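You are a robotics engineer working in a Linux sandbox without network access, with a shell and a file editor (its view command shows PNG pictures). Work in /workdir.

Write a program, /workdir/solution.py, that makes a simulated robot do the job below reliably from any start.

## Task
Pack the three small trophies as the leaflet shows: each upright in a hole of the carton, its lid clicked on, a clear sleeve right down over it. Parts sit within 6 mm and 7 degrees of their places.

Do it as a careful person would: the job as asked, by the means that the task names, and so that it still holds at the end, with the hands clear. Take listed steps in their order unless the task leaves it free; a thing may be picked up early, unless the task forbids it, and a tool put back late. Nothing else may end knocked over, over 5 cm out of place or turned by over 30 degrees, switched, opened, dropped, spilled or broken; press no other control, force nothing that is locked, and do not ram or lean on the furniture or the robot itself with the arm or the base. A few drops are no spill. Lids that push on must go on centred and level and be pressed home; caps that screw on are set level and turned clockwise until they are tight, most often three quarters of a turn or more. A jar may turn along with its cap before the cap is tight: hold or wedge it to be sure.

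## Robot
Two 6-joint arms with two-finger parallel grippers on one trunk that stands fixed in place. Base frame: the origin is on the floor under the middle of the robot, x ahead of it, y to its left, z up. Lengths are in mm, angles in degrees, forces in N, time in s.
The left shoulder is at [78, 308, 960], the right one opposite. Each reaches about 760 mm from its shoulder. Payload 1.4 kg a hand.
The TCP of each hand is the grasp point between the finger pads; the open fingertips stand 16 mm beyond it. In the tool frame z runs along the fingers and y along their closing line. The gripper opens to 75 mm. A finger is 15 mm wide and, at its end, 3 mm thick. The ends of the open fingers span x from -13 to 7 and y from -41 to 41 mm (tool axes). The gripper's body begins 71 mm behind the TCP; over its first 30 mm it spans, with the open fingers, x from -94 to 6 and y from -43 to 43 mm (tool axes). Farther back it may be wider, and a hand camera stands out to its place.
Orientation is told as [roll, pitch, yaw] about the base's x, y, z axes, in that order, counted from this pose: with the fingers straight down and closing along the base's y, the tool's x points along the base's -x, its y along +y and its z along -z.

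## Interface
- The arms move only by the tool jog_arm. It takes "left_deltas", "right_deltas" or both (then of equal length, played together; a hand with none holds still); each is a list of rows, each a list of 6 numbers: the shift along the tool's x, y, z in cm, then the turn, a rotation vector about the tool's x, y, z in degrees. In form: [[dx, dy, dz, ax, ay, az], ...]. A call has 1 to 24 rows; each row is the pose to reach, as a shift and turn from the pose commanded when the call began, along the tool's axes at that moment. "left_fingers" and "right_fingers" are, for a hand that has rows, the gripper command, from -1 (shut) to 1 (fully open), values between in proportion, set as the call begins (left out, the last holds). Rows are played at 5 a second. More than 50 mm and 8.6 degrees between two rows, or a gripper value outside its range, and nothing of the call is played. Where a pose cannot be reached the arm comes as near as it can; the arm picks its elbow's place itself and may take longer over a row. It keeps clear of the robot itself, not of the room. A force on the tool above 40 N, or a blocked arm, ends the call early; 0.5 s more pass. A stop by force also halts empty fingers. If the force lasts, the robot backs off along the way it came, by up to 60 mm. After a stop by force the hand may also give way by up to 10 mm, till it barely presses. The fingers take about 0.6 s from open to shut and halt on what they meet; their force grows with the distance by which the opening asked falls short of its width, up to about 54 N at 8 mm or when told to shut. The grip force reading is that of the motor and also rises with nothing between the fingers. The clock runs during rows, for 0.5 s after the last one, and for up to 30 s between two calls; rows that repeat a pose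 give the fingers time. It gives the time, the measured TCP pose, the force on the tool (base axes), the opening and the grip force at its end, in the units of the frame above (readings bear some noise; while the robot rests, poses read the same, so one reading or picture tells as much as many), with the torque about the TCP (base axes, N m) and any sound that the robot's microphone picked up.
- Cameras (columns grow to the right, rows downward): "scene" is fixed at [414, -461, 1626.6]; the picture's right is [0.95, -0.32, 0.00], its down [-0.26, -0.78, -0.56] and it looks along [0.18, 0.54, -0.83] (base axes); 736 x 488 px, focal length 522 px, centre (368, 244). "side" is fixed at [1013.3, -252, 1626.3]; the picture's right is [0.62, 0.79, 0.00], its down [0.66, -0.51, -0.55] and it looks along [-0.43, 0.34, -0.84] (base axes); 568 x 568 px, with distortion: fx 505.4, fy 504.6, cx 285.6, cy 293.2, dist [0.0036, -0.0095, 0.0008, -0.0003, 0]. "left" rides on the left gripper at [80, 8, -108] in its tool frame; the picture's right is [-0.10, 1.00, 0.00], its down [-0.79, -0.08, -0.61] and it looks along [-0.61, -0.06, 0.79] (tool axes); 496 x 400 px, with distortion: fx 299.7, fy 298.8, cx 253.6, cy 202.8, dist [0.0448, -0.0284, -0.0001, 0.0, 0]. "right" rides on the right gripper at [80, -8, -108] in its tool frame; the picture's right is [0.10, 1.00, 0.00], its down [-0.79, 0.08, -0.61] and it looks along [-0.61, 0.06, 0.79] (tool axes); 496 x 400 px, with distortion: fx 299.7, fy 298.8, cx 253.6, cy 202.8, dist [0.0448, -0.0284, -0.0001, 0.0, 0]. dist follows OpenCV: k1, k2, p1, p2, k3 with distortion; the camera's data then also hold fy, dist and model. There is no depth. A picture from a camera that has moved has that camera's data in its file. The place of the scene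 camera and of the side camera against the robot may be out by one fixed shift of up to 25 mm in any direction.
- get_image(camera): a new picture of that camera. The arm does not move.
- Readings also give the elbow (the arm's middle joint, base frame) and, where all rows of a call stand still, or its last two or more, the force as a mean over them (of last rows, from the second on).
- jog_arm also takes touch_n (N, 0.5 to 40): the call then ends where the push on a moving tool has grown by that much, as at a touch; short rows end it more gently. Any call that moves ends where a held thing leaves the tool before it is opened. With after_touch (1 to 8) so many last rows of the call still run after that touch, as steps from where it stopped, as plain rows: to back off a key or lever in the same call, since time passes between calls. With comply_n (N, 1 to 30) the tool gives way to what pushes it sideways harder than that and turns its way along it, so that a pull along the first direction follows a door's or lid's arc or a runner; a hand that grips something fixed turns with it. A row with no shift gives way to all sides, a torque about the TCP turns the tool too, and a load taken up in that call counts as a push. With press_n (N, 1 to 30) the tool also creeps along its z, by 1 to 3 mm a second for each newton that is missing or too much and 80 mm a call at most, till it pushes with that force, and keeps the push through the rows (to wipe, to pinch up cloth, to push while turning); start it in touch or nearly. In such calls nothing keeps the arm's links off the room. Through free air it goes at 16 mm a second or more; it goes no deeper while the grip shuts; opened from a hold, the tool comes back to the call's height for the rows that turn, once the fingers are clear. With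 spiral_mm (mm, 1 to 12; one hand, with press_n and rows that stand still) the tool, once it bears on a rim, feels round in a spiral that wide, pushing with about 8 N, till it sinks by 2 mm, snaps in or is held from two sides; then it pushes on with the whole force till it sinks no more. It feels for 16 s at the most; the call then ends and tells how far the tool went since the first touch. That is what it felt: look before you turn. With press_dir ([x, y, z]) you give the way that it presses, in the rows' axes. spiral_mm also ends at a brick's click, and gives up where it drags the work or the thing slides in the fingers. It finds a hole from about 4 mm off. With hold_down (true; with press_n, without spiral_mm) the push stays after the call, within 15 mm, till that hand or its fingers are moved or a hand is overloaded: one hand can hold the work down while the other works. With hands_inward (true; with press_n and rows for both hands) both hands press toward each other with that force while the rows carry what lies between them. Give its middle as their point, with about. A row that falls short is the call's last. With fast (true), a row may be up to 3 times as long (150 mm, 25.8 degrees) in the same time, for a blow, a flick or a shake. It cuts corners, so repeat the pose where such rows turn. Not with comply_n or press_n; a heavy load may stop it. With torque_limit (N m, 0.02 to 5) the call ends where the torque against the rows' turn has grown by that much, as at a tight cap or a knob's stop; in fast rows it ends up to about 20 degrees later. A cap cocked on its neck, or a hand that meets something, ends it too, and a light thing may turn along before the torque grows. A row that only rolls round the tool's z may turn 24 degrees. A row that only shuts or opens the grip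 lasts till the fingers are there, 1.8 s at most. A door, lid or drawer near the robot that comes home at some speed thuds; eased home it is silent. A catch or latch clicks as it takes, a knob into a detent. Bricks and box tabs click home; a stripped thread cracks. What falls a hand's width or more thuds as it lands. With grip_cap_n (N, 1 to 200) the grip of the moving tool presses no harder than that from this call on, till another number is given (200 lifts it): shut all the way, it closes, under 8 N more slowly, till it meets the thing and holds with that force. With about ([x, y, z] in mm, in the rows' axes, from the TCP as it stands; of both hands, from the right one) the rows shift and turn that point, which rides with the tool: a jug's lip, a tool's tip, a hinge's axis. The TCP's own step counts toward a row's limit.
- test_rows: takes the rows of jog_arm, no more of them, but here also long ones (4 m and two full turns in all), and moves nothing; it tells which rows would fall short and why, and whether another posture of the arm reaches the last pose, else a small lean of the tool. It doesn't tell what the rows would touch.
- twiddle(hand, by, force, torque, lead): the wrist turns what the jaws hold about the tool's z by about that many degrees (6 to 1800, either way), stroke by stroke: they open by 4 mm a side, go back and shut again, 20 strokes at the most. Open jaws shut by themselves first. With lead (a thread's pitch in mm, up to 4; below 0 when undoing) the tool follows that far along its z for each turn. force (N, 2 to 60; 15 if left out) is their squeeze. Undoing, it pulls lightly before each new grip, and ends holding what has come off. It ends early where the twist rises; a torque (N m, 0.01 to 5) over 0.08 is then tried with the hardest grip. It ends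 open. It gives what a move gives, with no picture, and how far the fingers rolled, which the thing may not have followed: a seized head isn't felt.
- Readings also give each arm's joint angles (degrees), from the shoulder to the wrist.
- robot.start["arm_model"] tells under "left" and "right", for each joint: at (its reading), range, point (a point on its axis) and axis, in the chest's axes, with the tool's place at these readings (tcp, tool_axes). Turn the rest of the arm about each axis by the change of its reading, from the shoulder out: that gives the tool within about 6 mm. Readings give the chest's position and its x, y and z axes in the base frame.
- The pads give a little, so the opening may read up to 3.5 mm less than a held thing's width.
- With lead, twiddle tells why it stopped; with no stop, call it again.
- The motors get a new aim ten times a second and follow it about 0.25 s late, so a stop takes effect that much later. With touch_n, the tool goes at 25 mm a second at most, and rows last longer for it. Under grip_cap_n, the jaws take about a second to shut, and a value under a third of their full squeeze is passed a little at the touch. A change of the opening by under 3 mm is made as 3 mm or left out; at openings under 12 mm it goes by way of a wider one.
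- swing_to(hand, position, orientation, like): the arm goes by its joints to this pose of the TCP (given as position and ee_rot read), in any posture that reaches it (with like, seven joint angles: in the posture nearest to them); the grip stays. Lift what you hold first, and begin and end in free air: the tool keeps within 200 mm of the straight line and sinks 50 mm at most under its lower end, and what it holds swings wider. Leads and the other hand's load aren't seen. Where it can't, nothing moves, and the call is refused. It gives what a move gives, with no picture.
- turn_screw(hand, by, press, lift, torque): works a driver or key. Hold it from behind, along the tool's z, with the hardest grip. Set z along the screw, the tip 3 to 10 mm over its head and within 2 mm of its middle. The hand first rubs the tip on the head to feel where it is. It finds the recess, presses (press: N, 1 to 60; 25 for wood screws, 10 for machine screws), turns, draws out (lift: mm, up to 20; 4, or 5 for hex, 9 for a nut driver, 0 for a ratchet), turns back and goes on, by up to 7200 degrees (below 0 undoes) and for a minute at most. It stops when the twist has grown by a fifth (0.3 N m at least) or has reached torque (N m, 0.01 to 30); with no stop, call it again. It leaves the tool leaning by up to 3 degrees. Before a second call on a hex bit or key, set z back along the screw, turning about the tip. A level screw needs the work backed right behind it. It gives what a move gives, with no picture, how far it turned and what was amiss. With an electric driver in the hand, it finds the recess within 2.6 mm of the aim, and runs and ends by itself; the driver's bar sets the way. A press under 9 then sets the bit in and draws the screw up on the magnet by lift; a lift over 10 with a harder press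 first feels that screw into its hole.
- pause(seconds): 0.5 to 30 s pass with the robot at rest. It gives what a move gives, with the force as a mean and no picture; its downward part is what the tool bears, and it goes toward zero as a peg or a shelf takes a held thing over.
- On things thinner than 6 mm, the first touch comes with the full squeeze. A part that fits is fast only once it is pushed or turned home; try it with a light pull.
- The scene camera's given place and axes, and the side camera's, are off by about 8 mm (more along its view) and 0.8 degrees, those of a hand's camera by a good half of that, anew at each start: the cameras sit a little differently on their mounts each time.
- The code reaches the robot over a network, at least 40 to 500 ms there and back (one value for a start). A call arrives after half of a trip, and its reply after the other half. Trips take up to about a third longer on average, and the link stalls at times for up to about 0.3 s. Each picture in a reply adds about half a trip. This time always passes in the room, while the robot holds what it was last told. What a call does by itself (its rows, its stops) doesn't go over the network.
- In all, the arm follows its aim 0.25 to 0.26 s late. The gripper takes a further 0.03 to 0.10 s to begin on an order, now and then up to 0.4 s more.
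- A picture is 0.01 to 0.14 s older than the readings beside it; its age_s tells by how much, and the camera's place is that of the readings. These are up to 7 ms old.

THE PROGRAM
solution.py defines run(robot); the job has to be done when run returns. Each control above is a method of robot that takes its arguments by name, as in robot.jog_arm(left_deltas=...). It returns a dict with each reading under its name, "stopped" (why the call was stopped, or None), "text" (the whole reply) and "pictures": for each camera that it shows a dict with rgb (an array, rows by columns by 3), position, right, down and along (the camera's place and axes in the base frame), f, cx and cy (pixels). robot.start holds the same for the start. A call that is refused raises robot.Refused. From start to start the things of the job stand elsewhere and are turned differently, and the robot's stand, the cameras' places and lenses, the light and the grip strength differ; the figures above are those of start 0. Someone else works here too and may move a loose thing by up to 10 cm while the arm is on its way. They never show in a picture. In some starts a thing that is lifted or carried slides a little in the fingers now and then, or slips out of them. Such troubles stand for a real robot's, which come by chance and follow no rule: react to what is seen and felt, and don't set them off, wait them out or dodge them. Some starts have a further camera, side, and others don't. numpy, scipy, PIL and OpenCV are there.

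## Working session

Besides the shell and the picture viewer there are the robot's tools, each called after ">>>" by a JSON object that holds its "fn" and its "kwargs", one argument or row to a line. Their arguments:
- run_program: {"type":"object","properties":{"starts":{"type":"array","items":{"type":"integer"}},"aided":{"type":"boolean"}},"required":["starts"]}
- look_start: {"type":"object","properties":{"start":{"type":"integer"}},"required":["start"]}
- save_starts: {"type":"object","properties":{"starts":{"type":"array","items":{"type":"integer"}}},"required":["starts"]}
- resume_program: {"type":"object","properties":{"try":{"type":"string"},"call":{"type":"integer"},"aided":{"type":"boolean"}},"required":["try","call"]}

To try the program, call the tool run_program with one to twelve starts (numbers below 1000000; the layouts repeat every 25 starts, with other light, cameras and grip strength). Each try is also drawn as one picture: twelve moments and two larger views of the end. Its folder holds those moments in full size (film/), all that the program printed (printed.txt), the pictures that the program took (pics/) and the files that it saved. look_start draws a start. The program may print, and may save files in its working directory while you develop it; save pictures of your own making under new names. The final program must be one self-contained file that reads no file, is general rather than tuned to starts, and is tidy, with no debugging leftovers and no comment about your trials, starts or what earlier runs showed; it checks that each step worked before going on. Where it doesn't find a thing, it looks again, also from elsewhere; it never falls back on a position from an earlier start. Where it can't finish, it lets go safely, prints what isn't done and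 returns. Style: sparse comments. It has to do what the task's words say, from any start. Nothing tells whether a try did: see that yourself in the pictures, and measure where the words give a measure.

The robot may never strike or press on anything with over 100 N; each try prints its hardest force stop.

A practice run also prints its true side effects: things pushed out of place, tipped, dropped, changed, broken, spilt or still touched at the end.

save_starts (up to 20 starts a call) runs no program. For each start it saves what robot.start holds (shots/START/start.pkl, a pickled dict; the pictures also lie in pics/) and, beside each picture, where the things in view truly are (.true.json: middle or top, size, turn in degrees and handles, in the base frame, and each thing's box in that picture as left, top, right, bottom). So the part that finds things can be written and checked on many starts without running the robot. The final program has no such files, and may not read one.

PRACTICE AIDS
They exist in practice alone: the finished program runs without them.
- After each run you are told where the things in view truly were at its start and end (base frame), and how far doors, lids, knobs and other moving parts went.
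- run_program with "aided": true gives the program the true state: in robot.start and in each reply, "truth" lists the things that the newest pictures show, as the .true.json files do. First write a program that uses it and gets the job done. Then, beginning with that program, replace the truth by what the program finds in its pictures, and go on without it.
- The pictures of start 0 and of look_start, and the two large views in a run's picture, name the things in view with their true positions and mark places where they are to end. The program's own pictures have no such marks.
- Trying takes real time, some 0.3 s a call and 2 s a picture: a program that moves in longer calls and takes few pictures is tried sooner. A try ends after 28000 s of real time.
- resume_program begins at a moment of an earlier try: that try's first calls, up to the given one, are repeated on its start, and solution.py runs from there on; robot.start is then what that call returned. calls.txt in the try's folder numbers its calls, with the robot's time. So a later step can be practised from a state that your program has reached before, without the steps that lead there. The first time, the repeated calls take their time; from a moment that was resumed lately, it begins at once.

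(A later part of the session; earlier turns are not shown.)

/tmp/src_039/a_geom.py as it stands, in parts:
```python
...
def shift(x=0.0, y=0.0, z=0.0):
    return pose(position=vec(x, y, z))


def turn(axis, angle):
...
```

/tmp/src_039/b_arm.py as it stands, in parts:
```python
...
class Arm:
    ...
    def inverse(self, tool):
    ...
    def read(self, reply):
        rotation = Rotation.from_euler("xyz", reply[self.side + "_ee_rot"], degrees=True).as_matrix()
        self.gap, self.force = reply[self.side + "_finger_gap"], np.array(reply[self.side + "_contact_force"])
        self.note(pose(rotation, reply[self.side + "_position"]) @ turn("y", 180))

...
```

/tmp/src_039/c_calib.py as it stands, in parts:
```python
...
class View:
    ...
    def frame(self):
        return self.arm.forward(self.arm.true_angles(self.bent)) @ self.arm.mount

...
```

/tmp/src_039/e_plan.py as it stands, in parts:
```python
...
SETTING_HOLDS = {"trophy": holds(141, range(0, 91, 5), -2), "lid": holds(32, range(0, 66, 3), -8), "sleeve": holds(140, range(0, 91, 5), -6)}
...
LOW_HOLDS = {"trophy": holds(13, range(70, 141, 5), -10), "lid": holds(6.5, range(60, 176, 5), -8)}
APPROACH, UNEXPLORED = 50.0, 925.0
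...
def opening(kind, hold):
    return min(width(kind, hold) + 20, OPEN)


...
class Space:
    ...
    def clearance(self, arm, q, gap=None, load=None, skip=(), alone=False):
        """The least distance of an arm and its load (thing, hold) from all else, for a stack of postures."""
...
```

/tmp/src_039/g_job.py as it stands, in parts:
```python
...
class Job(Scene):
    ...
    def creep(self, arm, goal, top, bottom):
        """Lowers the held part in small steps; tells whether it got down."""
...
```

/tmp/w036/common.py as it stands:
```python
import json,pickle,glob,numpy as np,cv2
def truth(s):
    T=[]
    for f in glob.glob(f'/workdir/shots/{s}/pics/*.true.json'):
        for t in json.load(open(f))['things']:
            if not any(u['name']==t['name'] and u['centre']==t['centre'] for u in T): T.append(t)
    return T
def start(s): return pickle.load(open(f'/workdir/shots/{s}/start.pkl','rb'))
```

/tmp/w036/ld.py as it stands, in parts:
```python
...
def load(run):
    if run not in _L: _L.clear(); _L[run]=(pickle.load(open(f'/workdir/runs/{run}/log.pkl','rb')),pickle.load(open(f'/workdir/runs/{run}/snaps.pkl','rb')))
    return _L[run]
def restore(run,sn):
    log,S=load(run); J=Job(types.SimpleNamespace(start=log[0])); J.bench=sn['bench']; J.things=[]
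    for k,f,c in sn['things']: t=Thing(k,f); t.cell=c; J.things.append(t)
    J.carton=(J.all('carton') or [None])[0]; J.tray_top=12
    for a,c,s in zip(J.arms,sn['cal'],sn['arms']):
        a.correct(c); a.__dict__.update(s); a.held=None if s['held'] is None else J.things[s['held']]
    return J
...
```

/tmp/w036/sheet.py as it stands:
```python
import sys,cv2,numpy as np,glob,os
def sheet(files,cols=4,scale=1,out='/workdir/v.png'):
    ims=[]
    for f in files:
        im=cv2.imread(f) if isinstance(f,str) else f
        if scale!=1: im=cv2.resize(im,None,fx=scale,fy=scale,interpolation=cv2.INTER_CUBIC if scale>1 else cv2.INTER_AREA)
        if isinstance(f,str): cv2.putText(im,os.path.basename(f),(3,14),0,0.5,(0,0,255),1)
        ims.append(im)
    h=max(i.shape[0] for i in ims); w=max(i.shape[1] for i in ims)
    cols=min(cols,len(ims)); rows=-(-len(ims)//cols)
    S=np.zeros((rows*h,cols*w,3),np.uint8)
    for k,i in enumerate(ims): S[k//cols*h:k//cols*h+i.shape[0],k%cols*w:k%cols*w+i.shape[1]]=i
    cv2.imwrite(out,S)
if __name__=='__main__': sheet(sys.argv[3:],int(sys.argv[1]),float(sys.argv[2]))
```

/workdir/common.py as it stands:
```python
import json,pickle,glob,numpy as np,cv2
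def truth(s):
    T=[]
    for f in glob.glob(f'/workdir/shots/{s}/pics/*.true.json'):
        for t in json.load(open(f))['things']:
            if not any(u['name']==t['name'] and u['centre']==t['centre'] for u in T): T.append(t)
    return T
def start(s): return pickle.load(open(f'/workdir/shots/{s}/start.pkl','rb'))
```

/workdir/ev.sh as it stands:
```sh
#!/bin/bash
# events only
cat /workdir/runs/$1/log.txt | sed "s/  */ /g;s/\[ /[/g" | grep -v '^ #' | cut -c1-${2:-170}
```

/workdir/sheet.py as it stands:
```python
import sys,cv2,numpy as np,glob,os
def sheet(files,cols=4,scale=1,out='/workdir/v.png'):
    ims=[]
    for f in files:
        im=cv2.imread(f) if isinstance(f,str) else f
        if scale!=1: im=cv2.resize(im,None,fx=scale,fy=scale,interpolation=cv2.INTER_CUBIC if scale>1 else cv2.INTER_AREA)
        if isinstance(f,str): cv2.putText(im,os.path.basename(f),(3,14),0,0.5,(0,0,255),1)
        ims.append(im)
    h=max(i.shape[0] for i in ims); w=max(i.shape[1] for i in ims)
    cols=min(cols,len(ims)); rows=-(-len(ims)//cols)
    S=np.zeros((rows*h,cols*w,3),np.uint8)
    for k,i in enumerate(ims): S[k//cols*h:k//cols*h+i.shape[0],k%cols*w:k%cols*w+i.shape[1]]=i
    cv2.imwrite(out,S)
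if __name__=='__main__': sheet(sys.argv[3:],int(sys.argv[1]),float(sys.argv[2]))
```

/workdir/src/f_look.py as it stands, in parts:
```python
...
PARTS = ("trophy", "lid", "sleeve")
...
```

```bash
cd /workdir && cat ld.py; ./ev.sh 039_start4 170 | tail -40
```

```text
import pickle,time,types,glob,sys
for f in sorted(glob.glob('/workdir/src/[a-z]_*.py')): exec(compile(open(f).read(),f,'exec'))
np.set_printoptions(suppress=True,precision=2,linewidth=220)
from sheet import sheet
def loadlog(run): return pickle.load(open(glob.glob(f'/workdir/runs/{run}*/log.pkl')[0],'rb'))
def track(run,side):
    log=loadlog(run); a=Arm(types.SimpleNamespace(start=log[0]),side); T=a.forward(a.aim)
    for i,r in enumerate(log[1:],1):
        n,k=r['call']
        if 'clock' not in r: continue
        a.read(r)
        if side+'_deltas' in k: T=T@from_step(np.array(k[side+'_deltas'][-1])*[10,10,10,1,1,1])
        elif n!='pause': continue
        ax,at=a.axes(a.motor); p=a.forward(a.motor)[:3,3]
        tau=(ax*(np.cross((p-at)/1000,r[side+'_contact_force'])+r[side+'_wrist_torque'])).sum(1)
        yield i,r,a.inverse(T),a.motor,tau
exec(open('/workdir/aid.py').read())
def views(run,first=None,cal=True):
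    log=loadlog(run); s=int(glob.glob(f'/workdir/runs/{run}*')[0].split('start')[1]); rb=types.SimpleNamespace(start=log[0],last=log[0]); W,L,R=setup(rb,s); V=[]
    for i,r in enumerate(log):
        if 'clock' in r:
            for a in W.arms: a.read(r)
        if 'tag' in r:
            c=list(r['pictures'])[0]; k=c=='right'; v=View(r['pictures'][c],W.arms[k],W.arms[1-k]); v.i=i; v.truth=r.get('truth'); V.append(v)
    return W,V
def overlay(v,things,others=(),z=2,crop=None):
    im=cv2.resize((255*(v.rgb[...,::-1]/255.)**.75).astype(np.uint8),None,fx=z,fy=z,interpolation=cv2.INTER_CUBIC); U=[]
    for t in things:
        eye=v.frame[:3,3]; p,n,c=outline(t.kind,place(inv(t.frame),eye)[0]); p=place(t.frame,p); u=v.project(p)
        ok=(sample(v.layers()[2],u)>.99)&~hidden(eye,p,[o for o in others if o is not t],*v.other)
        for a in u[ok]: cv2.circle(im,tuple(((a+.5)*z*16-8).astype(int)),16,(0,0,255),-1,cv2.LINE_AA,4); U.append(a)
    if crop and U:
        U=np.array(U); c=(U.max(0)+U.min(0))/2*z; h=(np.ptp(U,axis=0).max()/2+10)*z; k=crop/2/h
        im=cv2.warpAffine(im,np.array([[k,0,crop/2-k*c[0]],[0,k,crop/2-k*c[1]]]),(crop,crop))
    elif crop: return None
    return im
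import os
def survey(run):
    log=loadlog(run); rb=types.SimpleNamespace(start=log[0],last=log[0]); A=[Arm(rb,'left'),Arm(rb,'right')]; V=[]
    for i,r in enumerate(log):
        if 'clock' in r:
            for a in A: a.read(r)
        if 'tag' in r:
            c=list(r['pictures'])[0]; k=c=='right'; v=View(r['pictures'][c],A[k],A[1-k]); v.i=i; V.append(v)
    f=f'/tmp/cal_{run}.pkl'
    if not os.path.exists(f):
        C=Calibration(A)
        for a in A: C.measure_fingers(a,[v for v in V[:12] if v.arm is a])
        for v in V[:22]: C.add(v)
        C.solve([60,30,12,6,3,2,1.5,1.5]); pickle.dump([np.r_[a.offsets,a.mount_error,a.trim_error] for a in A],open(f,'wb'))
    for a,o in zip(A,pickle.load(open(f,'rb'))): a.correct(o)
    W=Space(A); W.rb=rb; W.d=np.zeros(3); return W,V
R18=[f'018_start{s}/' for s in (2,64,22,17,35,0,8,34)]
def loadlog(run): return pickle.load(open(glob.glob(f'/workdir/runs/{run}'+('' if 'start' in run else '*')+'/log.pkl')[0],'rb'))
R18=[r[:-1] for r in R18]
def planmap(views,corner,extent,colour,level,others,cell=1.5):
    size=tuple(int(e/cell) for e in extent); height,width=views[0].rgb.shape[:2]; pixels=vec(np.arange(4,width,8),np.arange(4,height,8)[:,None]); total=0; floor=corner@shift(z=level)
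    for view in views:
        st=np.maximum(-view.rays(pixels)[...,2],0); ground=view.on_plane(pixels[st>.4],floor[2,3]); st[st>.4]*=~hidden(view.frame[:3,3],ground,others,*view.other)
        weight=view.layers()[2]*cv2.resize(np.float32(ramp(st,.4,1)**2),(width,height))
        warp=view.lens@(inv(view.frame)@floor)[:3,[0,1,3]]*[cell,cell,1]
        total+=cv2.warpPerspective(cv2.merge([cv2.blur(view.colour(colour),(3,3))*weight,weight]),warp,size,flags=cv2.INTER_LINEAR|cv2.WARP_INVERSE_MAP)*(view.frame[2,3]>floor[2,3]+30)
    return (total[...,0]/(total[...,1]+.05))[::-1]
def grey(a): return cv2.cvtColor(np.uint8(np.clip(a,0,1)*255),cv2.COLOR_GRAY2BGR)
def sideimg(t,v,H,R,k=8):
    eye=place(inv(t.frame),v.frame[:3,3])[0]; s=unit(np.cross(UP,eye)); h,r=np.meshgrid(np.arange(-8,H+8,1/k),np.arange(-R,R,1/k))
    u=v.project(place(t.frame,r[...,None]*s+h[...,None]*UP)); w=sample(v.layers()[2],u)[...,None]*np.exp(-((h-eye[2])/norm(eye[:2])/.3)**2)[...,None]
    return np.dstack([sample(v.rgb.astype(np.float32),u)[...,::-1]*w,w])
def sideshow(tot,kind,H,R,k=8):
    im=np.uint8(255*np.clip(tot[...,:3]/(tot[...,3:]+1e-6)/255,0,1)**.7)
    for z0,r0,z1,r1,c in SURFACES[kind]:
        for s in (-1,1): cv2.line(im,(int((z0+8)*k),int((R+s*r0)*k)),(int((z1+8)*k),int((R+s*r1)*k)),(0,0,255) if c is not None else (255,255,255),1)
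    for z in range(0,H+1,10): cv2.putText(im,str(z),(int((z+8)*k),14),0,.45,(255,255,255)); cv2.line(im,(int((z+8)*k),0),(int((z+8)*k),30),(255,255,255))
    return im
_L={}
def load(run):
    if run not in _L: _L.clear(); _L[run]=(pickle.load(open(f'/workdir/runs/{run}/log.pkl','rb')),pickle.load(open(f'/workdir/runs/{run}/snaps.pkl','rb')))
    return _L[run]
def restore(run,sn):
    log,S=load(run); J=Job(types.SimpleNamespace(start=log[0])); J.bench=sn['bench']; J.things=[]
    for k,f,c in sn['things']: t=Thing(k,f); t.cell=c; J.things.append(t)
    J.carton=(J.all('carton') or [None])[0]; J.tray_top=12
    for a,c,s in zip(J.arms,sn['cal'],sn['arms']):
        a.correct(c); a.__dict__.update(s); a.held=None if s['held'] is None else J.things[s['held']]
    return J
def getview(run,J,n):
    log,S=load(run); s=next(s for s in S if s['what']=='view' and s['n']==n); a=J.arms[s['side']]; keep=dict(a.__dict__); f=a.held and a.held.frame
    v=View(log[n]['pictures'][a.side],a,J.other(a)); a.__dict__.update(keep); v.bent,v.gap=s['bent'],s['gap']; v.other_state=(J.other(a),*s['other']); v.i=n; v.truth=log[n].get('truth'); J.last_view[a]=v
    if a.held: a.held.frame=f
    return v
def tracks(run,only=None):
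    for sn in load(run)[1]:
        if sn['what']=='track' and (only is None or sn['n'] in only):
            J=restore(run,sn); yield sn,J,[getview(run,J,n) for n in sn.get('views') or [sn['n']+1+k for k in range(len(sn['eyes']))]],[J.things[i] for i in sn['which']]
def label(im,s): return cv2.putText(im,s,(4,16),0,.55,(0,255,255),2)
def tile(ims,cols,path='/tmp/o.png'):
    ims=[i for i in ims if i is not None]; ims+=[ims[0]*0]*(-len(ims)%cols); cv2.imwrite(path,np.vstack([np.hstack(ims[i:i+cols]) for i in range(0,len(ims),cols)]))
_tile=tile
def tile(ims,cols,path='/tmp/o.png'):
    _tile(ims,cols,path); im=cv2.imread(path); k=min(1,1600/im.shape[1]); cv2.imwrite(path,cv2.resize(im,None,fx=k,fy=k,interpolation=cv2.INTER_AREA))
== survey (True,) {}
 seated? trophy 0 [-0.1 0.8 0.1] 0.1 True
 seated? sleeve 2 [-1.5 1.6 0.8] 0.1 True
 seated? sleeve 1 [2.3 -2.6 0.9] 0.2 True
 crate [536.6 244.7 731.8] ax[0. -0. 1.] m0.68 n228 e2.7
 carton [489.7 -59.6 730.2] ax[-0. -0. 1.] m0.62 n436 e8.4
 trophy1 [485.2 -60.7 731.6] ax[0.03 0. 1. ] m0.60 n105 e4.5
 trophy2 [472.5 -140.7 731.3] ax[0.02 0. 1. ] m0.59 n106 e4.4
 lid1 [491.7 -61.9 877.5] ax[0.02 -0. 1. ] m0.46 n184 e4.1
 lid2 [478.5 -140.9 877.5] ax[0.02 0. 1. ] m0.49 n181 e4.4
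 trophy0 [503.1 20.4 733.4] ax[-0. -0. 1.] m0.45 n234 e4.4
 sleeve2 [478.9 -138.4 756.1] ax[0. 0. 1.] m0.47 n594 e7.8
 sleeve1 [486.7 -61.5 756.2] ax[0. 0. 1.] m0.45 n553 e6.9
 sleeve [548.9 -347.2 734.2] ax[0. -0. 1.] m0.39 n646 e6.1
 lid [620.4 -197.2 750. ] ax[0.02 -0.45 -0.89] m0.49 n359 e6.2
 cal [0.48 0.21 0.03 -2.03 0.41 -0.05] [-4.49 -3.78 -3.25 -0.42 0.35 -0.09] [-0.83 1.17 0.11 -0.06 -0.04 -0.04]
 cal [-0. -0.2 -0.21 -1.28 1.62 -1.28] [0.95 1.17 4.97 0.38 -0.13 0.34] [-1.5 -1.04 0.11 0.05 0.02 0.24]
== advance lid #644 t=1155.2
Trying again: no lid can be reached.
== survey (True,) {}
 seated? trophy 0 [0.5 1. 0.1] 0.2 True
 seated? sleeve 2 [-1.6 2.4 0.3] 0.1 True
 seated? sleeve 1 [3.4 -0.6 0.4] 0.1 True
 crate [536.9 244.7 731.6] ax[0. -0. 1.] m0.87 n249 e5.8
 carton [489. -59.7 730.7] ax[-0. -0. 1.] m0.61 n443 e8.3
 trophy1 [484.6 -60.8 732.1] ax[0.03 0. 1. ] m0.60 n105 e4.5
 trophy2 [472. -140.8 731.9] ax[0.02 0. 1. ] m0.59 n106 e4.4
 lid1 [491.1 -61.9 878. ] ax[0.02 -0. 1. ] m0.46 n184 e4.1
 lid2 [477.9 -141. 878.1] ax[0.02 0. 1. ] m0.49 n181 e4.4
 trophy0 [502.4 19.7 733.8] ax[0. -0. 1.] m0.43 n149 e3.2
 sleeve2 [479.2 -138.5 756.2] ax[0. -0. 1.] m0.49 n522 e7.8
 sleeve1 [487.8 -62.9 756.3] ax[0. 0. 1.] m0.45 n414 e6.1
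 sleeve [549.5 -347.4 733.8] ax[-0. 0. 1.] m0.35 n596 e4.9
 lid [619.4 -197.7 749.8] ax[0.02 -0.47 -0.88] m0.58 n207 e6.1
 cal [0.48 0.21 0.03 -2.03 0.41 -0.05] [-4.49 -3.78 -3.25 -0.42 0.35 -0.09] [-0.83 1.17 0.11 -0.06 -0.04 -0.04]
 cal [-0. -0.2 -0.21 -1.28 1.62 -1.28] [0.95 1.17 4.97 0.38 -0.13 0.34] [-1.5 -1.04 0.11 0.05 0.02 0.24]
== advance lid #669 t=1225.7
Trying again: no lid can be reached.
Giving up: too much went wrong.
Not done: lid in cell 1, sleeve in cell 1.
```

```bash
cd /workdir && cat fdrop.py; cat fk.sh; wc fake.py
```

```text
# planning test: last part of a kind lies somewhere at random
__name__='x'
exec(open('fake.py').read())
kind=sys.argv[1]; P=print; print=lambda *a:J.out.append('!'+a[0][14:])
for n in eval(sys.argv[2]):
    if len({t['name'] for t in common.truth(n)}&set(KIND))<5: continue
    rb=Fake(n); J=rb.job=FJ(rb); R=J.random=np.random.default_rng(n); J.out=[]; J.explore(); J.explore=lambda:0; J.tray_top=12
    if any(len(J.all(k))<3 for k in PARTS): continue
    for k in PARTS[:PARTS.index(kind)+1]:
        for c,t in zip([0,2,1],J.all(k)):
            if k==kind and c==1: last=t; break
            t.frame=J.seat(k,c); t.cell=c
    while 1:
        p=R.uniform([160,-130,0],[650,180,0]); p[2]=3*(p[0]>450)
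        last.frame=J.bench@shift(*p)@turn('z',R.uniform(0,360))@LYING[kind]; S=place(last.frame,last.skin())
        if min(t.distance(S).min() for t in J.things if t is not last)>1: break
    oc=J.open_cells; J.open_cells=lambda k:oc(k) if k==kind else []; t0=time.time()
    try: J.pack()
    except Trouble as e: J.out.append('FAIL')
    P(n,p.round(),round(heading((inv(J.bench)@last.frame)[:3,2])) if last.cell is None else '',*J.out,f'{time.time()-t0:.0f}s')
#!/bin/bash
cd /workdir; export OMP_NUM_THREADS=1 OPENBLAS_NUM_THREADS=1; python3 fake.py "range($1,$2,2)" > /tmp/o1 & python3 fake.py "range($1+1,$2,2)" > /tmp/o2; wait; cat /tmp/o1 /tmp/o2 | sort -n > /tmp/fk.txt; grep -E '!|PUT|NOVIEW|FAIL|s[LR]_' /tmp/fk.txt | sed 's/  */ /g'; echo total $(wc -l < /tmp/fk.txt) doubles $(grep -o 'tR_' /tmp/fk.txt | wc -l)
  61  232 3905 fake.py
```

```bash
cd /workdir && for r in 039_start4 039_start1; do echo $r; grep -E "^(==|Trying|    lid )" runs/$r/log.txt | sed 's/  */ /g' | cut -c1-150 | awk '/DROP/{f=1} f' | head -48; done
```

```text
039_start4
== DROP lid [ 606.3 -208.8 852.4] ax[-0.04 -0. 1. ] m0.54 n165 e4.8
Trying again: a lid slipped from the right hand.
== survey (False,) {}
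 lid [ 461.5 -253.2 735.7] ax[-0. 0. 1.] m0.56 n247 e6.3
 lid [ 551.9 -254.8 734.9] ax[ 0. -0. 1.] m0.54 n213 e5.5
 lid [ 614.7 -195.1 756.3] ax[ 0.71 -0.22 -0.66] m0.39 n225 e3.4
== advance lid #258 t=425.4
== grasp right lid [ 461.5 -253.2 735.7] ax[-0. 0. 1.] m0.56 n247 e6.3 h37 tilt 51 q [ 21.15 34.27 121.53 0.67 136.74 59.03]
== advance lid #268 t=466.8
== set_in right cell 1 q [ 29.21 18.14 111.14 0.09 89.92 0.07]
== advance lid #304 t=None
== grasp right lid [ 551.9 -254.8 734.9] ax[ 0. -0. 1.] m0.54 n213 e5.5 h38 tilt 39 q [ 7.64 40.43 106.45 -4.8 99.89 12.44]
== advance lid #316 t=524.7
== set_in right cell 2 q [ 20.85 14.83 108.27 17.71 89.68 -0.06]
== advance lid #347 t=None
Trying again: no lid can be reached.
== survey (False,) {}
 lid [ 613.1 -199.1 750.4] ax[ 0.68 -0.16 -0.71] m0.38 n238 e3.4
== advance lid #373 t=613.2
Trying again: no lid can be reached.
== survey (True,) {}
 lid [ 615.3 -198.1 755. ] ax[ 0.56 -0.22 -0.8 ] m0.45 n280 e4.9
== advance lid #397 t=671.0
Trying again: no lid can be reached.
== survey (True,) {}
 lid [ 615.7 -199.1 747.8] ax[ 0.47 -0.3 -0.83] m0.42 n369 e5.1
== advance sleeve #421 t=727.5
== grasp right sleeve [ 441.7 -335.6 734.5] ax[0. 0. 1.] m0.41 n552 e6.0 h144 tilt 50 q [ -5.68 1.34 140.9 -12.11 88.92 -0.99]
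== advance sleeve #429 t=758.2
== set_in right cell 2 q [ 21.08 11.1 124.04 -5.08 90.05 -0. ]
== DROP sleeve [ 474.5 -140.7 794.3] ax[-0. 0.01 1. ] m0.50 n182 e4.7
Trying again: a sleeve slipped from the right hand.
== survey (False,) {}
 lid [ 618.2 -198.1 751.3] ax[ 0.21 -0.43 -0.88] m0.41 n310 e4.4
== advance lid #481 t=841.9
Trying again: no lid can be reached.
== survey (True,) {}
 lid [ 619.6 -198.5 750.4] ax[ 0.01 -0.46 -0.89] m0.50 n514 e7.8
== advance lid #505 t=900.1
Trying again: no lid can be reached.
== survey (True,) {}
 lid [ 619.6 -198.1 750.2] ax[ 0.02 -0.46 -0.89] m0.52 n140 e4.3
== advance sleeve #530 t=963.0
== grasp right sleeve [ 651.9 -365.2 734.3] ax[0. 0. 1.] m0.35 n514 e4.5 h144 tilt 50 q [ -9.19 43.61 79.43 8.28 77.09 -11.13]
== advance sleeve #541 t=996.1
== set_in right cell 1 q [ 18.97 30.08 93.96 23.68 49.61 -45.87]
== advance lid #593 t=None
Trying again: no lid can be reached.
039_start1
== DROP lid [490.8 199.2 929.3] ax[-0.05 -0.01 1. ] m0.55 n179 e5.2
Trying again: a lid slipped from the left hand.
== survey (False,) {}
 lid [536.1 184. 750.5] ax[-0.31 0.29 0.91] m0.72 n219 e8.2
 lid [652.3 214. 748.3] ax[0. 0. 1.] m0.52 n504 e8.1
 lid [584.5 155.8 747.2] ax[-0. 0. 1.] m0.56 n325 e7.2
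== advance lid #242 t=492.6
== grasp left lid [652.3 214. 748.3] ax[0. 0. 1.] m0.52 n504 e8.1 h38 tilt 45 q [ 4.96 56.12 75.52 5.59 74.86 -15.34]
== advance lid #252 t=537.4
== set_in left cell 2 q [ 11.08 5.5 120.5 9.15 89.78 -0.35]
== advance lid #289 t=None
== grasp left lid [584.5 155.8 747.2] ax[-0. 0. 1.] m0.56 n325 e7.2 h39 tilt 30 q [ 11.87 56.41 67.26 33.13 70.22 -38.38]
== advance lid #300 t=611.6
== set_in left cell 1 q [ 3.88 1.9 116.42 31.89 90.02 0.42]
== advance lid #333 t=None
Trying again: no lid can be reached.
== survey (False,) {}
 lid [535.8 184.4 750.4] ax[-0.31 0.28 0.91] m0.69 n325 e9.6
== advance lid #359 t=716.6
Trying again: no lid can be reached.
== survey (True,) {}
 lid [535.9 184.5 750.2] ax[-0.32 0.28 0.9 ] m0.66 n309 e8.7
== advance lid #384 t=785.4
Trying again: no lid can be reached.
== survey (True,) {}
 lid [536.1 184.4 750.3] ax[-0.31 0.29 0.9 ] m0.65 n364 e9.4
== advance sleeve #408 t=858.8
== grasp left sleeve [566.2 17.5 745.7] ax[0.01 0.01 1. ] m0.38 n550 e5.4 h143 tilt 60 q [ 29.68 35.22 98.96 -13.87 92.69 2.13]
== advance sleeve #419 t=893.2
== set_in left cell 1 q [ 19.42 -5.21 143.17 -6.97 130.15 29.22]
== advance lid #467 t=None
Trying again: no lid can be reached.
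== survey (False,) {}
 lid [535.4 184.4 750.2] ax[-0.29 0.31 0.91] m0.66 n462 e10.8
== advance lid #493 t=1021.1
Trying again: no lid can be reached.
== survey (True,) {}
 lid [536.3 183.9 750.2] ax[-0.31 0.3 0.9 ] m0.72 n442 e11.8
== advance lid #517 t=1098.3
Trying again: no lid can be reached.
== survey (True,) {}
 lid [535.9 184. 750. ] ax[-0.3 0.3 0.9] m0.69 n468 e11.4
== advance sleeve #541 t=1164.8
== grasp right sleeve [655.6 91.6 746.1] ax[-0.01 0. 1. ] m0.41 n536 e6.0 h141 tilt 85 q [ 33.31 62.69 72.36 -40.33 89.64 -0.3 ]
== advance sleeve #553 t=1206.1
== set_in right cell 2 q [ 50.74 50.87 91.35 -47.09 88.06 -0.16]
== DROP sleeve [475.7 216.9 860.4] ax[0. 0. 1.] m0.46 n113 e3.3
Trying again: a sleeve slipped from the right hand.
```

```bash
cd /workdir && cat > /tmp/t1.py <<'E'
exec(open('/workdir/ld.py').read())
def last_adv(run):
    return [s for s in load(run)[1] if s['what']=='advance'][-1]
for run in sys.argv[1:]:
    J=restore(run,last_adv(run))
    for a in J.arms: a.padding=0.5
    J.tray_top=3.5
    for part in [t for t in J.things if t.kind in PARTS and t.cell is None]:
        print(run,part.kind,(inv(J.bench)@part.frame)[:3,3].round(),(inv(J.bench)@part.frame)[:3,2].round(2))
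        for arm in J.arms:
            for nm,G in (('set',SETTING_HOLDS),('low',LOW_HOLDS)):
                if part.kind not in G: continue
                frames=[part.frame]+[part.frame@shift(z=160)@turn('x',180)]*(part.kind=='sleeve')
                for fr in frames:
                    grips=G[part.kind]
                    tools = fr @ turn("z", np.arange(0, 360, 4)) @ grips[:, None]
                    q = arm.inverse(np.array([tools, shift(z=40) @ tools, tools @ shift(z=-APPROACH)]))
                    room, roll = arm.room(q).min(0), np.abs(tools[..., 2, 1]); able=(room>0)&(roll<.45)
                    if not able.any(): print('  ',arm.side,nm,'no reach'); continue
                    clear = J.clearance(arm, q[:, able], opening(part.kind, grips[0]), (None, None), [part], alone=True)
                    c=(clear.T/[1,2,2]).min(1); print('  ',arm.side,nm,able.sum(),'best clear',c.max().round(1))
E
OMP_NUM_THREADS=1 python3 /tmp/t1.py 039_start1 039_start4 039_start20 039_start23 039_start64
```

```text
039_start1 sleeve [601.  28.   5.] [-0.  0.  1.]
   left set 172 best clear 42.7
   left set 41 best clear -79.9
   right set no reach
   right set no reach
039_start1 lid [443. -73.  10.] [-0.42  0.02  0.91]
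   left set 1762 best clear -6.6
   left low 66 best clear -17.4
   right set 91 best clear -23.1
   right low 198 best clear -8.4
039_start4 sleeve [592.  34.   3.] [-0. -0.  1.]
   left set no reach
   left set no reach
   right set 655 best clear 63.0
   right set no reach
039_start4 lid [440.  98.  19.] [ 0.47  0.04 -0.88]
   left set no reach
   left low 13 best clear -59.0
   right set no reach
   right low 338 best clear -4.8
039_start20 sleeve [317.  46.  32.] [-0.15  0.99 -0.01]
   left set no reach
   left set 32 best clear -41.0
   right set no reach
   right set 150 best clear -14.8
039_start23 sleeve [271. 240.  32.] [-1.   -0.02 -0.  ]
   left set 17 best clear -104.6
   left set no reach
   right set no reach
   right set no reach
039_start64 sleeve [470.  -3.   7.] [ 0.14 -0.    0.99]
   left set 253 best clear 15.8
   left set 27 best clear -60.1
   right set 92 best clear 15.0
   right set 55 best clear -69.0
039_start64 sleeve [584.  37.   2.] [-0. -0.  1.]
   left set 141 best clear 1.8
   left set 55 best clear -82.9
   right set 11 best clear 4.0
   right set no reach
039_start64 lid [541.  -1.   9.] [ 0. -0.  1.]
   left set 192 best clear -17.6
   left low 195 best clear -31.3
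   right set 7 best clear -11.8
   right low 111 best clear -32.5
```

```bash
cd /workdir && ./build.sh dev.py dbg.py opt.py && tail -3 solution.py && df -h . | tail -1 && du -sh runs
```

```text
    r = _creep(s, arm, goal, *a); print('   creep', a, r, (arm.held.frame - goal @ arm.hold)[:3,3].round(1), f'#{len(s.robot.log)-1}'); return r
_Job.creep = creep
MOST_TROUBLES = 8
/dev/vda        252G   12G   70G  15% /
9.7G	runs
```

>>> {"fn": "run_program", "kwargs": {
  "starts": [300,301,302,303,312,314,322,324]
}}

```text
start 300: the program ran to its end; ended at 908 s after 540 calls; force stops 0; side effects: none; picture: runs/040_start300/film.png
truly, at the start (base frame, mm): three-cell carton middle [548.0, 45.0, 762.0], turned -86.0 degrees; small trophy middle [554.0, 432.0, 772.0], turned 173.0 degrees; clear sleeve middle [528.0, -245.0, 827.0], turned -83.0 degrees; small trophy middle [559.0, 351.0, 772.0], turned 10.0 degrees; clear sleeve middle [630.0, -234.0, 827.0], turned -83.0 degrees; small trophy middle [559.0, 270.0, 772.0], turned -170.0 degrees; clear sleeve middle [731.0, -222.0, 827.0], turned -83.0 degrees; small lid middle [530.0, -153.0, 766.0], turned -83.0 degrees; small lid middle [619.0, -142.0, 766.0], turned -83.0 degrees; small lid middle [709.0, -132.0, 766.0], turned -83.0 degrees; champion plate middle [472.0, 575.0, 778.0], turned -85.0 degrees; slotted block middle [472.0, 575.0, 757.0], turned -85.0 degrees; small crate middle [558.0, 351.0, 773.0], turned -88.0 degrees; two-handled cup middle [573.0, 573.0, 779.0], turned -85.0 degrees; sleeve tray middle [625.0, -194.0, 749.0], turned -83.0 degrees; knobbed lid middle [487.0, 696.0, 762.0], turned -85.0 degrees
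truly, at the end (base frame, mm): three-cell carton middle [543.0, 43.0, 762.0], turned -86.0 degrees; small trophy middle [544.0, -34.0, 821.0], turned 137.0 degrees; clear sleeve middle [546.0, -38.0, 849.0], turned -61.0 degrees; small trophy middle [537.0, 128.0, 821.0], turned 95.0 degrees; clear sleeve middle [539.0, 125.0, 849.0], turned -60.0 degrees; small trophy middle [538.0, 45.0, 821.0], turned 156.0 degrees; clear sleeve middle [540.0, 43.0, 849.0], turned -87.0 degrees; small lid middle [547.0, -37.0, 908.0], turned -73.0 degrees; small lid middle [542.0, 43.0, 908.0], turned -53.0 degrees; small lid middle [537.0, 124.0, 908.0], turned -45.0 degrees; small crate middle [558.0, 351.0, 773.0], turned -88.0 degrees; champion plate middle [472.0, 575.0, 778.0], turned -85.0 degrees; slotted block middle [472.0, 575.0, 757.0], turned -85.0 degrees; two-handled cup middle [573.0, 573.0, 779.0], turned -85.0 degrees
All three trophies are packed.

start 301: the program ran to its end; ended at 1030 s after 638 calls; force stops 0; side effects: none; picture: runs/040_start301/film.png
truly, at the start (base frame, mm): three-cell carton middle [421.0, 272.0, 758.0], turned -44.0 degrees; small trophy middle [197.0, 587.0, 768.0], turned -141.0 degrees; clear sleeve middle [570.0, 16.0, 823.0], turned -49.0 degrees; small trophy middle [259.0, 535.0, 768.0], turned 56.0 degrees; clear sleeve middle [658.0, 89.0, 823.0], turned -136.0 degrees; small trophy middle [317.0, 478.0, 768.0], turned -124.0 degrees; clear sleeve middle [724.0, 150.0, 823.0], turned -49.0 degrees; small lid middle [519.0, 93.0, 762.0], turned -49.0 degrees; small lid middle [587.0, 152.0, 762.0], turned -49.0 degrees; small lid middle [655.0, 211.0, 762.0], turned -49.0 degrees; small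 crate middle [258.0, 533.0, 769.0], turned -42.0 degrees; two-handled cup middle [105.0, 703.0, 775.0], turned -48.0 degrees; champion plate middle [24.0, 644.0, 774.0], turned -48.0 degrees; upper deck middle [184.0, 808.0, 776.0], turned -48.0 degrees; slotted block middle [24.0, 644.0, 753.0], turned -48.0 degrees; packing leaflet middle [566.0, 749.0, 872.0], turned -43.0 degrees
truly, at the end (base frame, mm): three-cell carton middle [421.0, 271.0, 758.0], turned -44.0 degrees; small trophy middle [475.0, 212.0, 817.0], turned -150.0 degrees; clear sleeve middle [364.0, 327.0, 845.0], turned -10.0 degrees; small trophy middle [363.0, 323.0, 817.0], turned -81.0 degrees; clear sleeve middle [419.0, 271.0, 845.0], turned -164.0 degrees; small trophy middle [416.0, 268.0, 817.0], turned -153.0 degrees; clear sleeve middle [479.0, 213.0, 845.0], turned 19.0 degrees; small lid middle [420.0, 270.0, 905.0], turned -34.0 degrees; small lid middle [363.0, 327.0, 905.0], turned 11.0 degrees; small lid middle [479.0, 215.0, 905.0], turned -35.0 degrees; small crate middle [258.0, 533.0, 769.0], turned -42.0 degrees
Trying again: the left arm was held up.
All three trophies are packed.

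start 302: the program ran to its end; ended at 1050 s after 728 calls; force stops 0; side effects: none; picture: runs/040_start302/film.png
truly, at the start (base frame, mm): three-cell carton middle [445.0, 12.0, 750.0], turned -95.0 degrees; small trophy middle [466.0, 402.0, 760.0], turned 167.0 degrees; clear sleeve middle [368.0, -273.0, 815.0], turned -91.0 degrees; small trophy middle [462.0, 321.0, 760.0], turned 4.0 degrees; clear sleeve middle [470.0, -275.0, 815.0], turned -91.0 degrees; small trophy middle [452.0, 240.0, 760.0], turned -176.0 degrees; clear sleeve middle [572.0, -277.0, 815.0], turned -91.0 degrees; small lid middle [382.0, -181.0, 754.0], turned -91.0 degrees; small lid middle [472.0, -183.0, 754.0], turned -91.0 degrees; small lid middle [562.0, -185.0, 754.0], turned -91.0 degrees; small crate middle [460.0, 320.0, 761.0], turned -95.0 degrees; champion plate middle [365.0, 567.0, 766.0], turned -92.0 degrees; slotted block middle [365.0, 567.0, 745.0], turned -92.0 degrees; two-handled cup middle [465.0, 553.0, 767.0], turned -92.0 degrees; sleeve tray middle [471.0, -235.0, 737.0], turned -91.0 degrees; folded yellow t-shirt middle [441.0, -468.0, 783.0], turned -92.0 degrees
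truly, at the end (base frame, mm): three-cell carton middle [443.0, 12.0, 750.0], turned -96.0 degrees; small trophy middle [430.0, -67.0, 809.0], turned 167.0 degrees; clear sleeve middle [433.0, -69.0, 837.0], turned -62.0 degrees; small trophy middle [451.0, 97.0, 809.0], turned 89.0 degrees; clear sleeve middle [448.0, 91.0, 837.0], turned -46.0 degrees; small trophy middle [438.0, 13.0, 809.0], turned 175.0 degrees; clear sleeve middle [441.0, 14.0, 837.0], turned -21.0 degrees; small lid middle [451.0, 93.0, 896.0], turned -29.0 degrees; small lid middle [435.0, -68.0, 896.0], turned -45.0 degrees; small lid middle [442.0, 13.0, 897.0], turned -57.0 degrees; folded yellow t-shirt middle [441.0, -468.0, 783.0], turned -92.0 degrees; folded yellow t-shirt middle [449.0, -462.0, 761.0], turned -91.0 degrees; small crate middle [460.0, 320.0, 761.0], turned -95.0 degrees; folded yellow t-shirt middle [441.0, -470.0, 741.0], turned -94.0 degrees; champion plate middle [365.0, 567.0, 766.0], turned -92.0 degrees; two-handled cup middle [465.0, 553.0, 767.0], turned -92.0 degrees
Trying again: the sleeve does not go home.
All three trophies are packed.

start 303: the program ran to its end; ended at 738 s after 518 calls; force stops 0; side effects: none; picture: runs/040_start303/film.png
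truly, at the start (base frame, mm): three-cell carton middle [492.0, -32.0, 760.0], turned -96.0 degrees; small trophy middle [503.0, 348.0, 770.0], turned 173.0 degrees; clear sleeve middle [389.0, -320.0, 825.0], turned -90.0 degrees; small trophy middle [507.0, 267.0, 770.0], turned 10.0 degrees; clear sleeve middle [491.0, -320.0, 825.0], turned -90.0 degrees; small trophy middle [507.0, 185.0, 770.0], turned -170.0 degrees; clear sleeve middle [593.0, -320.0, 825.0], turned -90.0 degrees; small lid middle [401.0, -228.0, 764.0], turned -90.0 degrees; small lid middle [491.0, -228.0, 764.0], turned -90.0 degrees; small lid middle [581.0, -228.0, 764.0], turned -90.0 degrees; champion plate middle [423.0, 511.0, 776.0], turned -92.0 degrees; slotted block middle [423.0, 511.0, 756.0], turned -92.0 degrees; small crate middle [506.0, 266.0, 771.0], turned -89.0 degrees; two-handled cup middle [523.0, 497.0, 777.0], turned -92.0 degrees; sleeve tray middle [491.0, -280.0, 747.0], turned -90.0 degrees; knobbed lid middle [453.0, 630.0, 760.0], turned -92.0 degrees
truly, at the end (base frame, mm): three-cell carton middle [492.0, -32.0, 760.0], turned -96.0 degrees; small trophy middle [478.0, -115.0, 820.0], turned -157.0 degrees; clear sleeve middle [480.0, -114.0, 847.0], turned -65.0 degrees; small trophy middle [501.0, 52.0, 820.0], turned 84.0 degrees; clear sleeve middle [499.0, 46.0, 847.0], turned -68.0 degrees; small trophy middle [487.0, -34.0, 820.0], turned -164.0 degrees; clear sleeve middle [489.0, -34.0, 847.0], turned -19.0 degrees; small lid middle [482.0, -113.0, 907.0], turned -66.0 degrees; small lid middle [501.0, 47.0, 907.0], turned -64.0 degrees; small lid middle [491.0, -34.0, 907.0], turned -45.0 degrees; champion plate middle [423.0, 511.0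, 776.0], turned -92.0 degrees; folded yellow t-shirt middle [496.0, -524.0, 793.0], turned -92.0 degrees; small crate middle [506.0, 266.0, 771.0], turned -89.0 degrees; slotted block middle [423.0, 511.0, 756.0], turned -92.0 degrees; two-handled cup middle [523.0, 497.0, 777.0], turned -92.0 degrees; folded yellow t-shirt middle [504.0, -518.0, 772.0], turned -91.0 degrees
All three trophies are packed.

start 312: the program ran to its end; ended at 802 s after 526 calls; force stops 0; side effects: none; picture: runs/040_start312/film.png
truly, at the start (base frame, mm): three-cell carton middle [409.0, -1.0, 754.0], turned -97.0 degrees; small trophy middle [496.0, 374.0, 764.0], turned 166.0 degrees; clear sleeve middle [320.0, -282.0, 819.0], turned -93.0 degrees; small trophy middle [491.0, 293.0, 764.0], turned 4.0 degrees; clear sleeve middle [422.0, -287.0, 819.0], turned -93.0 degrees; small trophy middle [481.0, 212.0, 764.0], turned -176.0 degrees; clear sleeve middle [523.0, -291.0, 819.0], turned -93.0 degrees; small lid middle [336.0, -191.0, 758.0], turned -93.0 degrees; small lid middle [426.0, -195.0, 758.0], turned -93.0 degrees; small lid middle [516.0, -199.0, 758.0], turned -93.0 degrees; champion plate middle [384.0, 539.0, 770.0], turned -93.0 degrees; slotted block middle [384.0, 539.0, 750.0], turned -93.0 degrees; small crate middle [490.0, 293.0, 765.0], turned -95.0 degrees; sleeve tray middle [423.0, -247.0, 741.0], turned -93.0 degrees; two-handled cup middle [483.0, 523.0, 771.0], turned -93.0 degrees; folded yellow t-shirt middle [442.0, -497.0, 787.0], turned -93.0 degrees
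truly, at the end (base frame, mm): three-cell carton middle [409.0, -1.0, 754.0], turned -97.0 degrees; small trophy middle [394.0, -81.0, 814.0], turned -179.0 degrees; clear sleeve middle [406.0, -1.0, 841.0], turned -85.0 degrees; small trophy middle [420.0, 84.0, 814.0], turned 80.0 degrees; clear sleeve middle [416.0, 78.0, 841.0], turned -60.0 degrees; small trophy middle [404.0, 1.0, 814.0], turned 155.0 degrees; clear sleeve middle [398.0, -80.0, 841.0], turned -68.0 degrees; small lid middle [419.0, 79.0, 901.0], turned -34.0 degrees; small lid middle [408.0, -1.0, 901.0], turned -38.0 degrees; small lid middle [399.0, -81.0, 901.0], turned -51.0 degrees; folded yellow t-shirt middle [442.0, -497.0, 787.0], turned -93.0 degrees; folded yellow t-shirt middle [451.0, -491.0, 766.0], turned -92.0 degrees; small crate middle [490.0, 293.0, 765.0], turned -95.0 degrees; champion plate middle [384.0, 539.0, 770.0], turned -93.0 degrees; sleeve tray middle [423.0, -247.0, 741.0], turned -93.0 degrees; folded yellow t-shirt middle [442.0, -499.0, 745.0], turned -95.0 degrees
All three trophies are packed.

start 314: the program ran to its end; ended at 745 s after 532 calls; force stops 0; side effects: none; picture: runs/040_start314/film.png
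truly, at the start (base frame, mm): three-cell carton middle [461.0, -51.0, 756.0], turned -96.0 degrees; small trophy middle [511.0, 322.0, 766.0], turned 165.0 degrees; clear sleeve middle [383.0, -327.0, 821.0], turned -98.0 degrees; small trophy middle [505.0, 241.0, 766.0], turned 3.0 degrees; clear sleeve middle [484.0, -341.0, 821.0], turned -98.0 degrees; small trophy middle [494.0, 160.0, 766.0], turned -177.0 degrees; clear sleeve middle [585.0, -356.0, 821.0], turned -98.0 degrees; small lid middle [408.0, -237.0, 760.0], turned -98.0 degrees; small lid middle [497.0, -250.0, 760.0], turned -98.0 degrees; small lid middle [586.0, -263.0, 760.0], turned -98.0 degrees; champion plate middle [441.0, 491.0, 772.0], turned -95.0 degrees; slotted block middle [441.0, 491.0, 751.0], turned -95.0 degrees; sleeve tray middle [489.0, -302.0, 743.0], turned -98.0 degrees; small crate middle [503.0, 241.0, 767.0], turned -96.0 degrees; two-handled cup middle [540.0, 473.0, 773.0], turned -95.0 degrees; folded yellow t-shirt middle [472.0, -546.0, 789.0], turned -95.0 degrees
truly, at the end (base frame, mm): three-cell carton middle [460.0, -52.0, 756.0], turned -95.0 degrees; small trophy middle [448.0, -132.0, 815.0], turned 171.0 degrees; clear sleeve middle [450.0, -133.0, 843.0], turned -75.0 degrees; small trophy middle [469.0, 33.0, 815.0], turned 82.0 degrees; clear sleeve middle [469.0, 28.0, 843.0], turned -55.0 degrees; small trophy middle [455.0, -52.0, 815.0], turned 171.0 degrees; clear sleeve middle [457.0, -54.0, 843.0], turned -21.0 degrees; small lid middle [459.0, -54.0, 903.0], turned -37.0 degrees; small lid middle [452.0, -133.0, 903.0], turned -57.0 degrees; small lid middle [468.0, 28.0, 903.0], turned -45.0 degrees; champion plate middle [441.0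, 491.0, 772.0], turned -95.0 degrees; folded yellow t-shirt middle [472.0, -546.0, 789.0], turned -95.0 degrees; slotted block middle [441.0, 491.0, 751.0], turned -95.0 degrees; small crate middle [503.0, 241.0, 767.0], turned -96.0 degrees; two-handled cup middle [540.0, 473.0, 773.0], turned -95.0 degrees; sleeve tray middle [489.0, -302.0, 743.0], turned -98.0 degrees
All three trophies are packed.

start 322: the program ran to its end; ended at 860 s after 580 calls; force stops 0; side effects: none; picture: runs/040_start322/film.png
truly, at the start (base frame, mm): three-cell carton middle [572.0, 10.0, 762.0], turned -87.0 degrees; small trophy middle [607.0, 385.0, 772.0], turned 173.0 degrees; clear sleeve middle [586.0, -266.0, 827.0], turned -86.0 degrees; small trophy middle [612.0, 304.0, 772.0], turned 11.0 degrees; clear sleeve middle [688.0, -259.0, 827.0], turned -86.0 degrees; small trophy middle [612.0, 223.0, 772.0], turned -169.0 degrees; clear sleeve middle [790.0, -252.0, 827.0], turned -86.0 degrees; small lid middle [592.0, -173.0, 766.0], turned -86.0 degrees; small lid middle [682.0, -167.0, 766.0], turned -86.0 degrees; small lid middle [772.0, -161.0, 766.0], turned -86.0 degrees
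truly, at the end (base frame, mm): three-cell carton middle [570.0, 10.0, 762.0], turned -87.0 degrees; small trophy middle [570.0, -68.0, 822.0], turned 141.0 degrees; clear sleeve middle [573.0, -72.0, 849.0], turned -65.0 degrees; small trophy middle [566.0, 96.0, 822.0], turned 88.0 degrees; clear sleeve middle [565.0, 91.0, 849.0], turned -53.0 degrees; small trophy middle [569.0, 14.0, 822.0], turned 101.0 degrees; clear sleeve middle [570.0, 12.0, 849.0], turned -84.0 degrees; small lid middle [574.0, -71.0, 909.0], turned -54.0 degrees; small lid middle [570.0, 10.0, 909.0], turned -58.0 degrees; small lid middle [566.0, 91.0, 909.0], turned -30.0 degrees; champion plate middle [508.0, 546.0, 778.0], turned -87.0 degrees; slotted block middle [508.0, 546.0, 758.0], turned -87.0 degrees; small crate middle [611.0, 304.0, 773.0], turned -88.0 degrees
All three trophies are packed.

start 324: the program ran to its end; ended at 733 s after 536 calls; force stops 0; side effects: none; picture: runs/040_start324/film.png
truly, at the start (base frame, mm): three-cell carton middle [520.0, 14.0, 765.0], turned -90.0 degrees; small trophy middle [558.0, 399.0, 775.0], turned 171.0 degrees; clear sleeve middle [511.0, -282.0, 830.0], turned -84.0 degrees; small trophy middle [560.0, 318.0, 775.0], turned 8.0 degrees; clear sleeve middle [600.0, -264.0, 830.0], turned -88.0 degrees; small trophy middle [557.0, 236.0, 775.0], turned -172.0 degrees; clear sleeve middle [714.0, -260.0, 830.0], turned -84.0 degrees; small lid middle [513.0, -189.0, 769.0], turned -84.0 degrees; small lid middle [603.0, -180.0, 769.0], turned -84.0 degrees; small lid middle [692.0, -170.0, 769.0], turned -84.0 degrees; champion plate middle [464.0, 542.0, 781.0], turned -86.0 degrees; slotted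 block middle [464.0, 542.0, 761.0], turned -86.0 degrees; small crate middle [559.0, 318.0, 776.0], turned -90.0 degrees; two-handled cup middle [565.0, 538.0, 782.0], turned -86.0 degrees; sleeve tray middle [608.0, -231.0, 752.0], turned -84.0 degrees; knobbed lid middle [481.0, 663.0, 765.0], turned -86.0 degrees
truly, at the end (base frame, mm): three-cell carton middle [518.0, 14.0, 765.0], turned -90.0 degrees; small trophy middle [513.0, -65.0, 825.0], turned 155.0 degrees; clear sleeve middle [518.0, -68.0, 852.0], turned -61.0 degrees; small trophy middle [518.0, 100.0, 825.0], turned 86.0 degrees; clear sleeve middle [517.0, 96.0, 852.0], turned -58.0 degrees; small trophy middle [513.0, 15.0, 825.0], turned 168.0 degrees; clear sleeve middle [519.0, 14.0, 852.0], turned -74.0 degrees; small lid middle [518.0, 14.0, 912.0], turned -69.0 degrees; small lid middle [518.0, 95.0, 912.0], turned -44.0 degrees; small lid middle [517.0, -67.0, 912.0], turned -48.0 degrees; champion plate middle [464.0, 542.0, 781.0], turned -86.0 degrees; small crate middle [559.0, 318.0, 776.0], turned -90.0 degrees; slotted block middle [464.0, 542.0, 761.0], turned -86.0 degrees; two-handled cup middle [565.0, 538.0, 782.0], turned -86.0 degrees; folded yellow t-shirt middle [649.0, -479.0, 798.0], turned -86.0 degrees
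All three trophies are packed.
```

```bash
cd /workdir && cp -r src /tmp/src_040; grep -n -B14 "Trying" runs/040_start301/log.txt | sed 's/  */ /g' | cut -c1-200; echo; grep -n -E "creep|Trying|set_in" runs/040_start302/log.txt | sed 's/  */ /g' | cut -c1-200 | tail -24
```

```text
71- lid [517. 96.6 744.2] ax[-0. 0. 1.] m0.55 n274 e6.5
72- cal [ 0.04 0.23 -0.08 3.6 0.87 1.33] [ 5.95 -1.57 2.19 -0.25 0.03 -0.15] [-2.05 3.29 0.45 -0.08 -0.03 0.07]
73- cal [-0.54 -0.49 -0.64 -2.24 1.33 -1.63] [ 0.65 -2.14 0.44 -0.4 -0.12 0.33] [-2.05 0.52 1.54 0.11 0.02 0.22]
74-== advance trophy #59 t=119.8
75-== grasp left trophy [305.4 591.6 756.5] ax[-0.67 -0.74 0.08] m0.56 n629 e10.1 h142 tilt -75 q [-50.99 14.92 141.48 13.39 89.47 -3.25]
76- #60 t=152.9 l 12 {'left_fingers': 0.64} p [214.8, 510.6, 815.8] F [-2.5, -3.0, 1.3] gap 61.9 0.0 
77- #61 pic left
78- #62 t=154.8 l 3 {'left_fingers': 0.64} p [209.1, 501.4, 820.9] F [3.9, 4.9, -1.1] gap 61.9 0.1 
79- #63 pic left
80- track#63 trophy [305.4 591.9 755.9] ax[-0.67 -0.74 0.09] m0.56 n179 e5.4 moved [-0. 0.4 -0.5] 0.4deg 0.2s
81- #64 t=156.6 l 3 p [201.1, 494.2, 824.7] F [5.2, 3.8, -0.7] gap 61.9 0.0 
82- #65 t=158.2 l 4 p [205.3, 497.3, 800.3] F [-0.4, -0.2, 1.2] gap 61.9 0.1 
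83- #66 t=159.5 l 4 p [207.4, 500.3, 780.4] F [0.9, 1.6, 1.9] gap 61.9 0.0 {'left hand out of reach, approached as far as the arm can': "row 3 (row 3: the arm would meet the robot's body; short by 3.0
84- #67 t=160.4 l 1 p [207.1, 499.9, 780.1] F [-0.2, 0.0, 1.2] gap 61.9 0.0 
85:Trying again: the left arm was held up.

382:== set_in right cell 2 q [ 31.94 14.48 106.9 22.22 90.29 -0.76]
423: creep (10, 1) True [ 1.3 -0.4 0.4] #296
447:== set_in left cell 0 q [ 28.06 16.99 103.37 25.41 89.61 0.07]
487: creep (10, 1) True [ 0.3 -0.4 -0.2] #340
509:== set_in right cell 2 q [ 31.96 16.81 107.82 20.1 90.38 -0.42]
546: creep (98, 80) True [ 0.5 0.3 80.5] #378
572: creep (18, 3) True [-0.2 0.9 1.3] #392
596:== set_in right cell 0 q [43.38 32. 93.69 5.23 81.12 -8.93]
637: creep (98, 80) True [ 0.3 0.3 81.4] #432
681: creep (18, 3) True [2. 1.7 3.7] #460
708:== set_in right cell 1 q [ 32.66 27.72 95.54 20.81 61.94 -33.98]
738: creep (98, 80) False [ 0.1 3.4 94.4] #497
785: creep (98, 80) False [ 8.6 -0.1 89.2] #526
825: creep (98, 80) False [ 6.2 4.1 89.3] #549
857: creep (98, 80) False [ 6.4 2.6 88.9] #567
869:Trying again: the sleeve does not go home.
900:== set_in right cell 1 q [ 32.02 24.41 104.85 7.55 61.22 -29.01]
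941: creep (98, 80) True [-0.4 -0.5 80. ] #612
964: creep (18, 3) True [-0.3 -0.5 2.6] #625
989:== set_in right cell 2 q [ 29.37 11.51 120. 4.05 80.57 -10.81]
1019: creep (98, 80) False [ 2.4 4.3 96.7] #661
1051: creep (98, 80) False [ 3.3 5.6 95.8] #680
1089: creep (98, 80) True [-0.5 -0.5 80. ] #701
1119: creep (18, 3) True [-0.1 0.2 2. ] #719
```

```bash
cd /workdir && for r in runs/040_*; do echo $r $(grep -c "creep.*False" $r/log.txt) $(grep "creep.*False" $r/log.txt | sed 's/  */ /g' | tr '\n' ';'); done
```

```text
runs/040_start300 0
runs/040_start301 1 creep (18, 3) False [ 6.1 -0.2 11.1] #473;
runs/040_start302 6 creep (98, 80) False [ 0.1 3.4 94.4] #497; creep (98, 80) False [ 8.6 -0.1 89.2] #526; creep (98, 80) False [ 6.2 4.1 89.3] #549; creep (98, 80) False [ 6.4 2.6 88.9] #567; creep (98, 80) False [ 2.4 4.3 96.7] #661; creep (98, 80) False [ 3.3 5.6 95.8] #680;
runs/040_start303 0
runs/040_start312 0
runs/040_start314 0
runs/040_start322 1 creep (29, 14) False [ 2.8 -0.6 31.3] #95;
runs/040_start324 0
```

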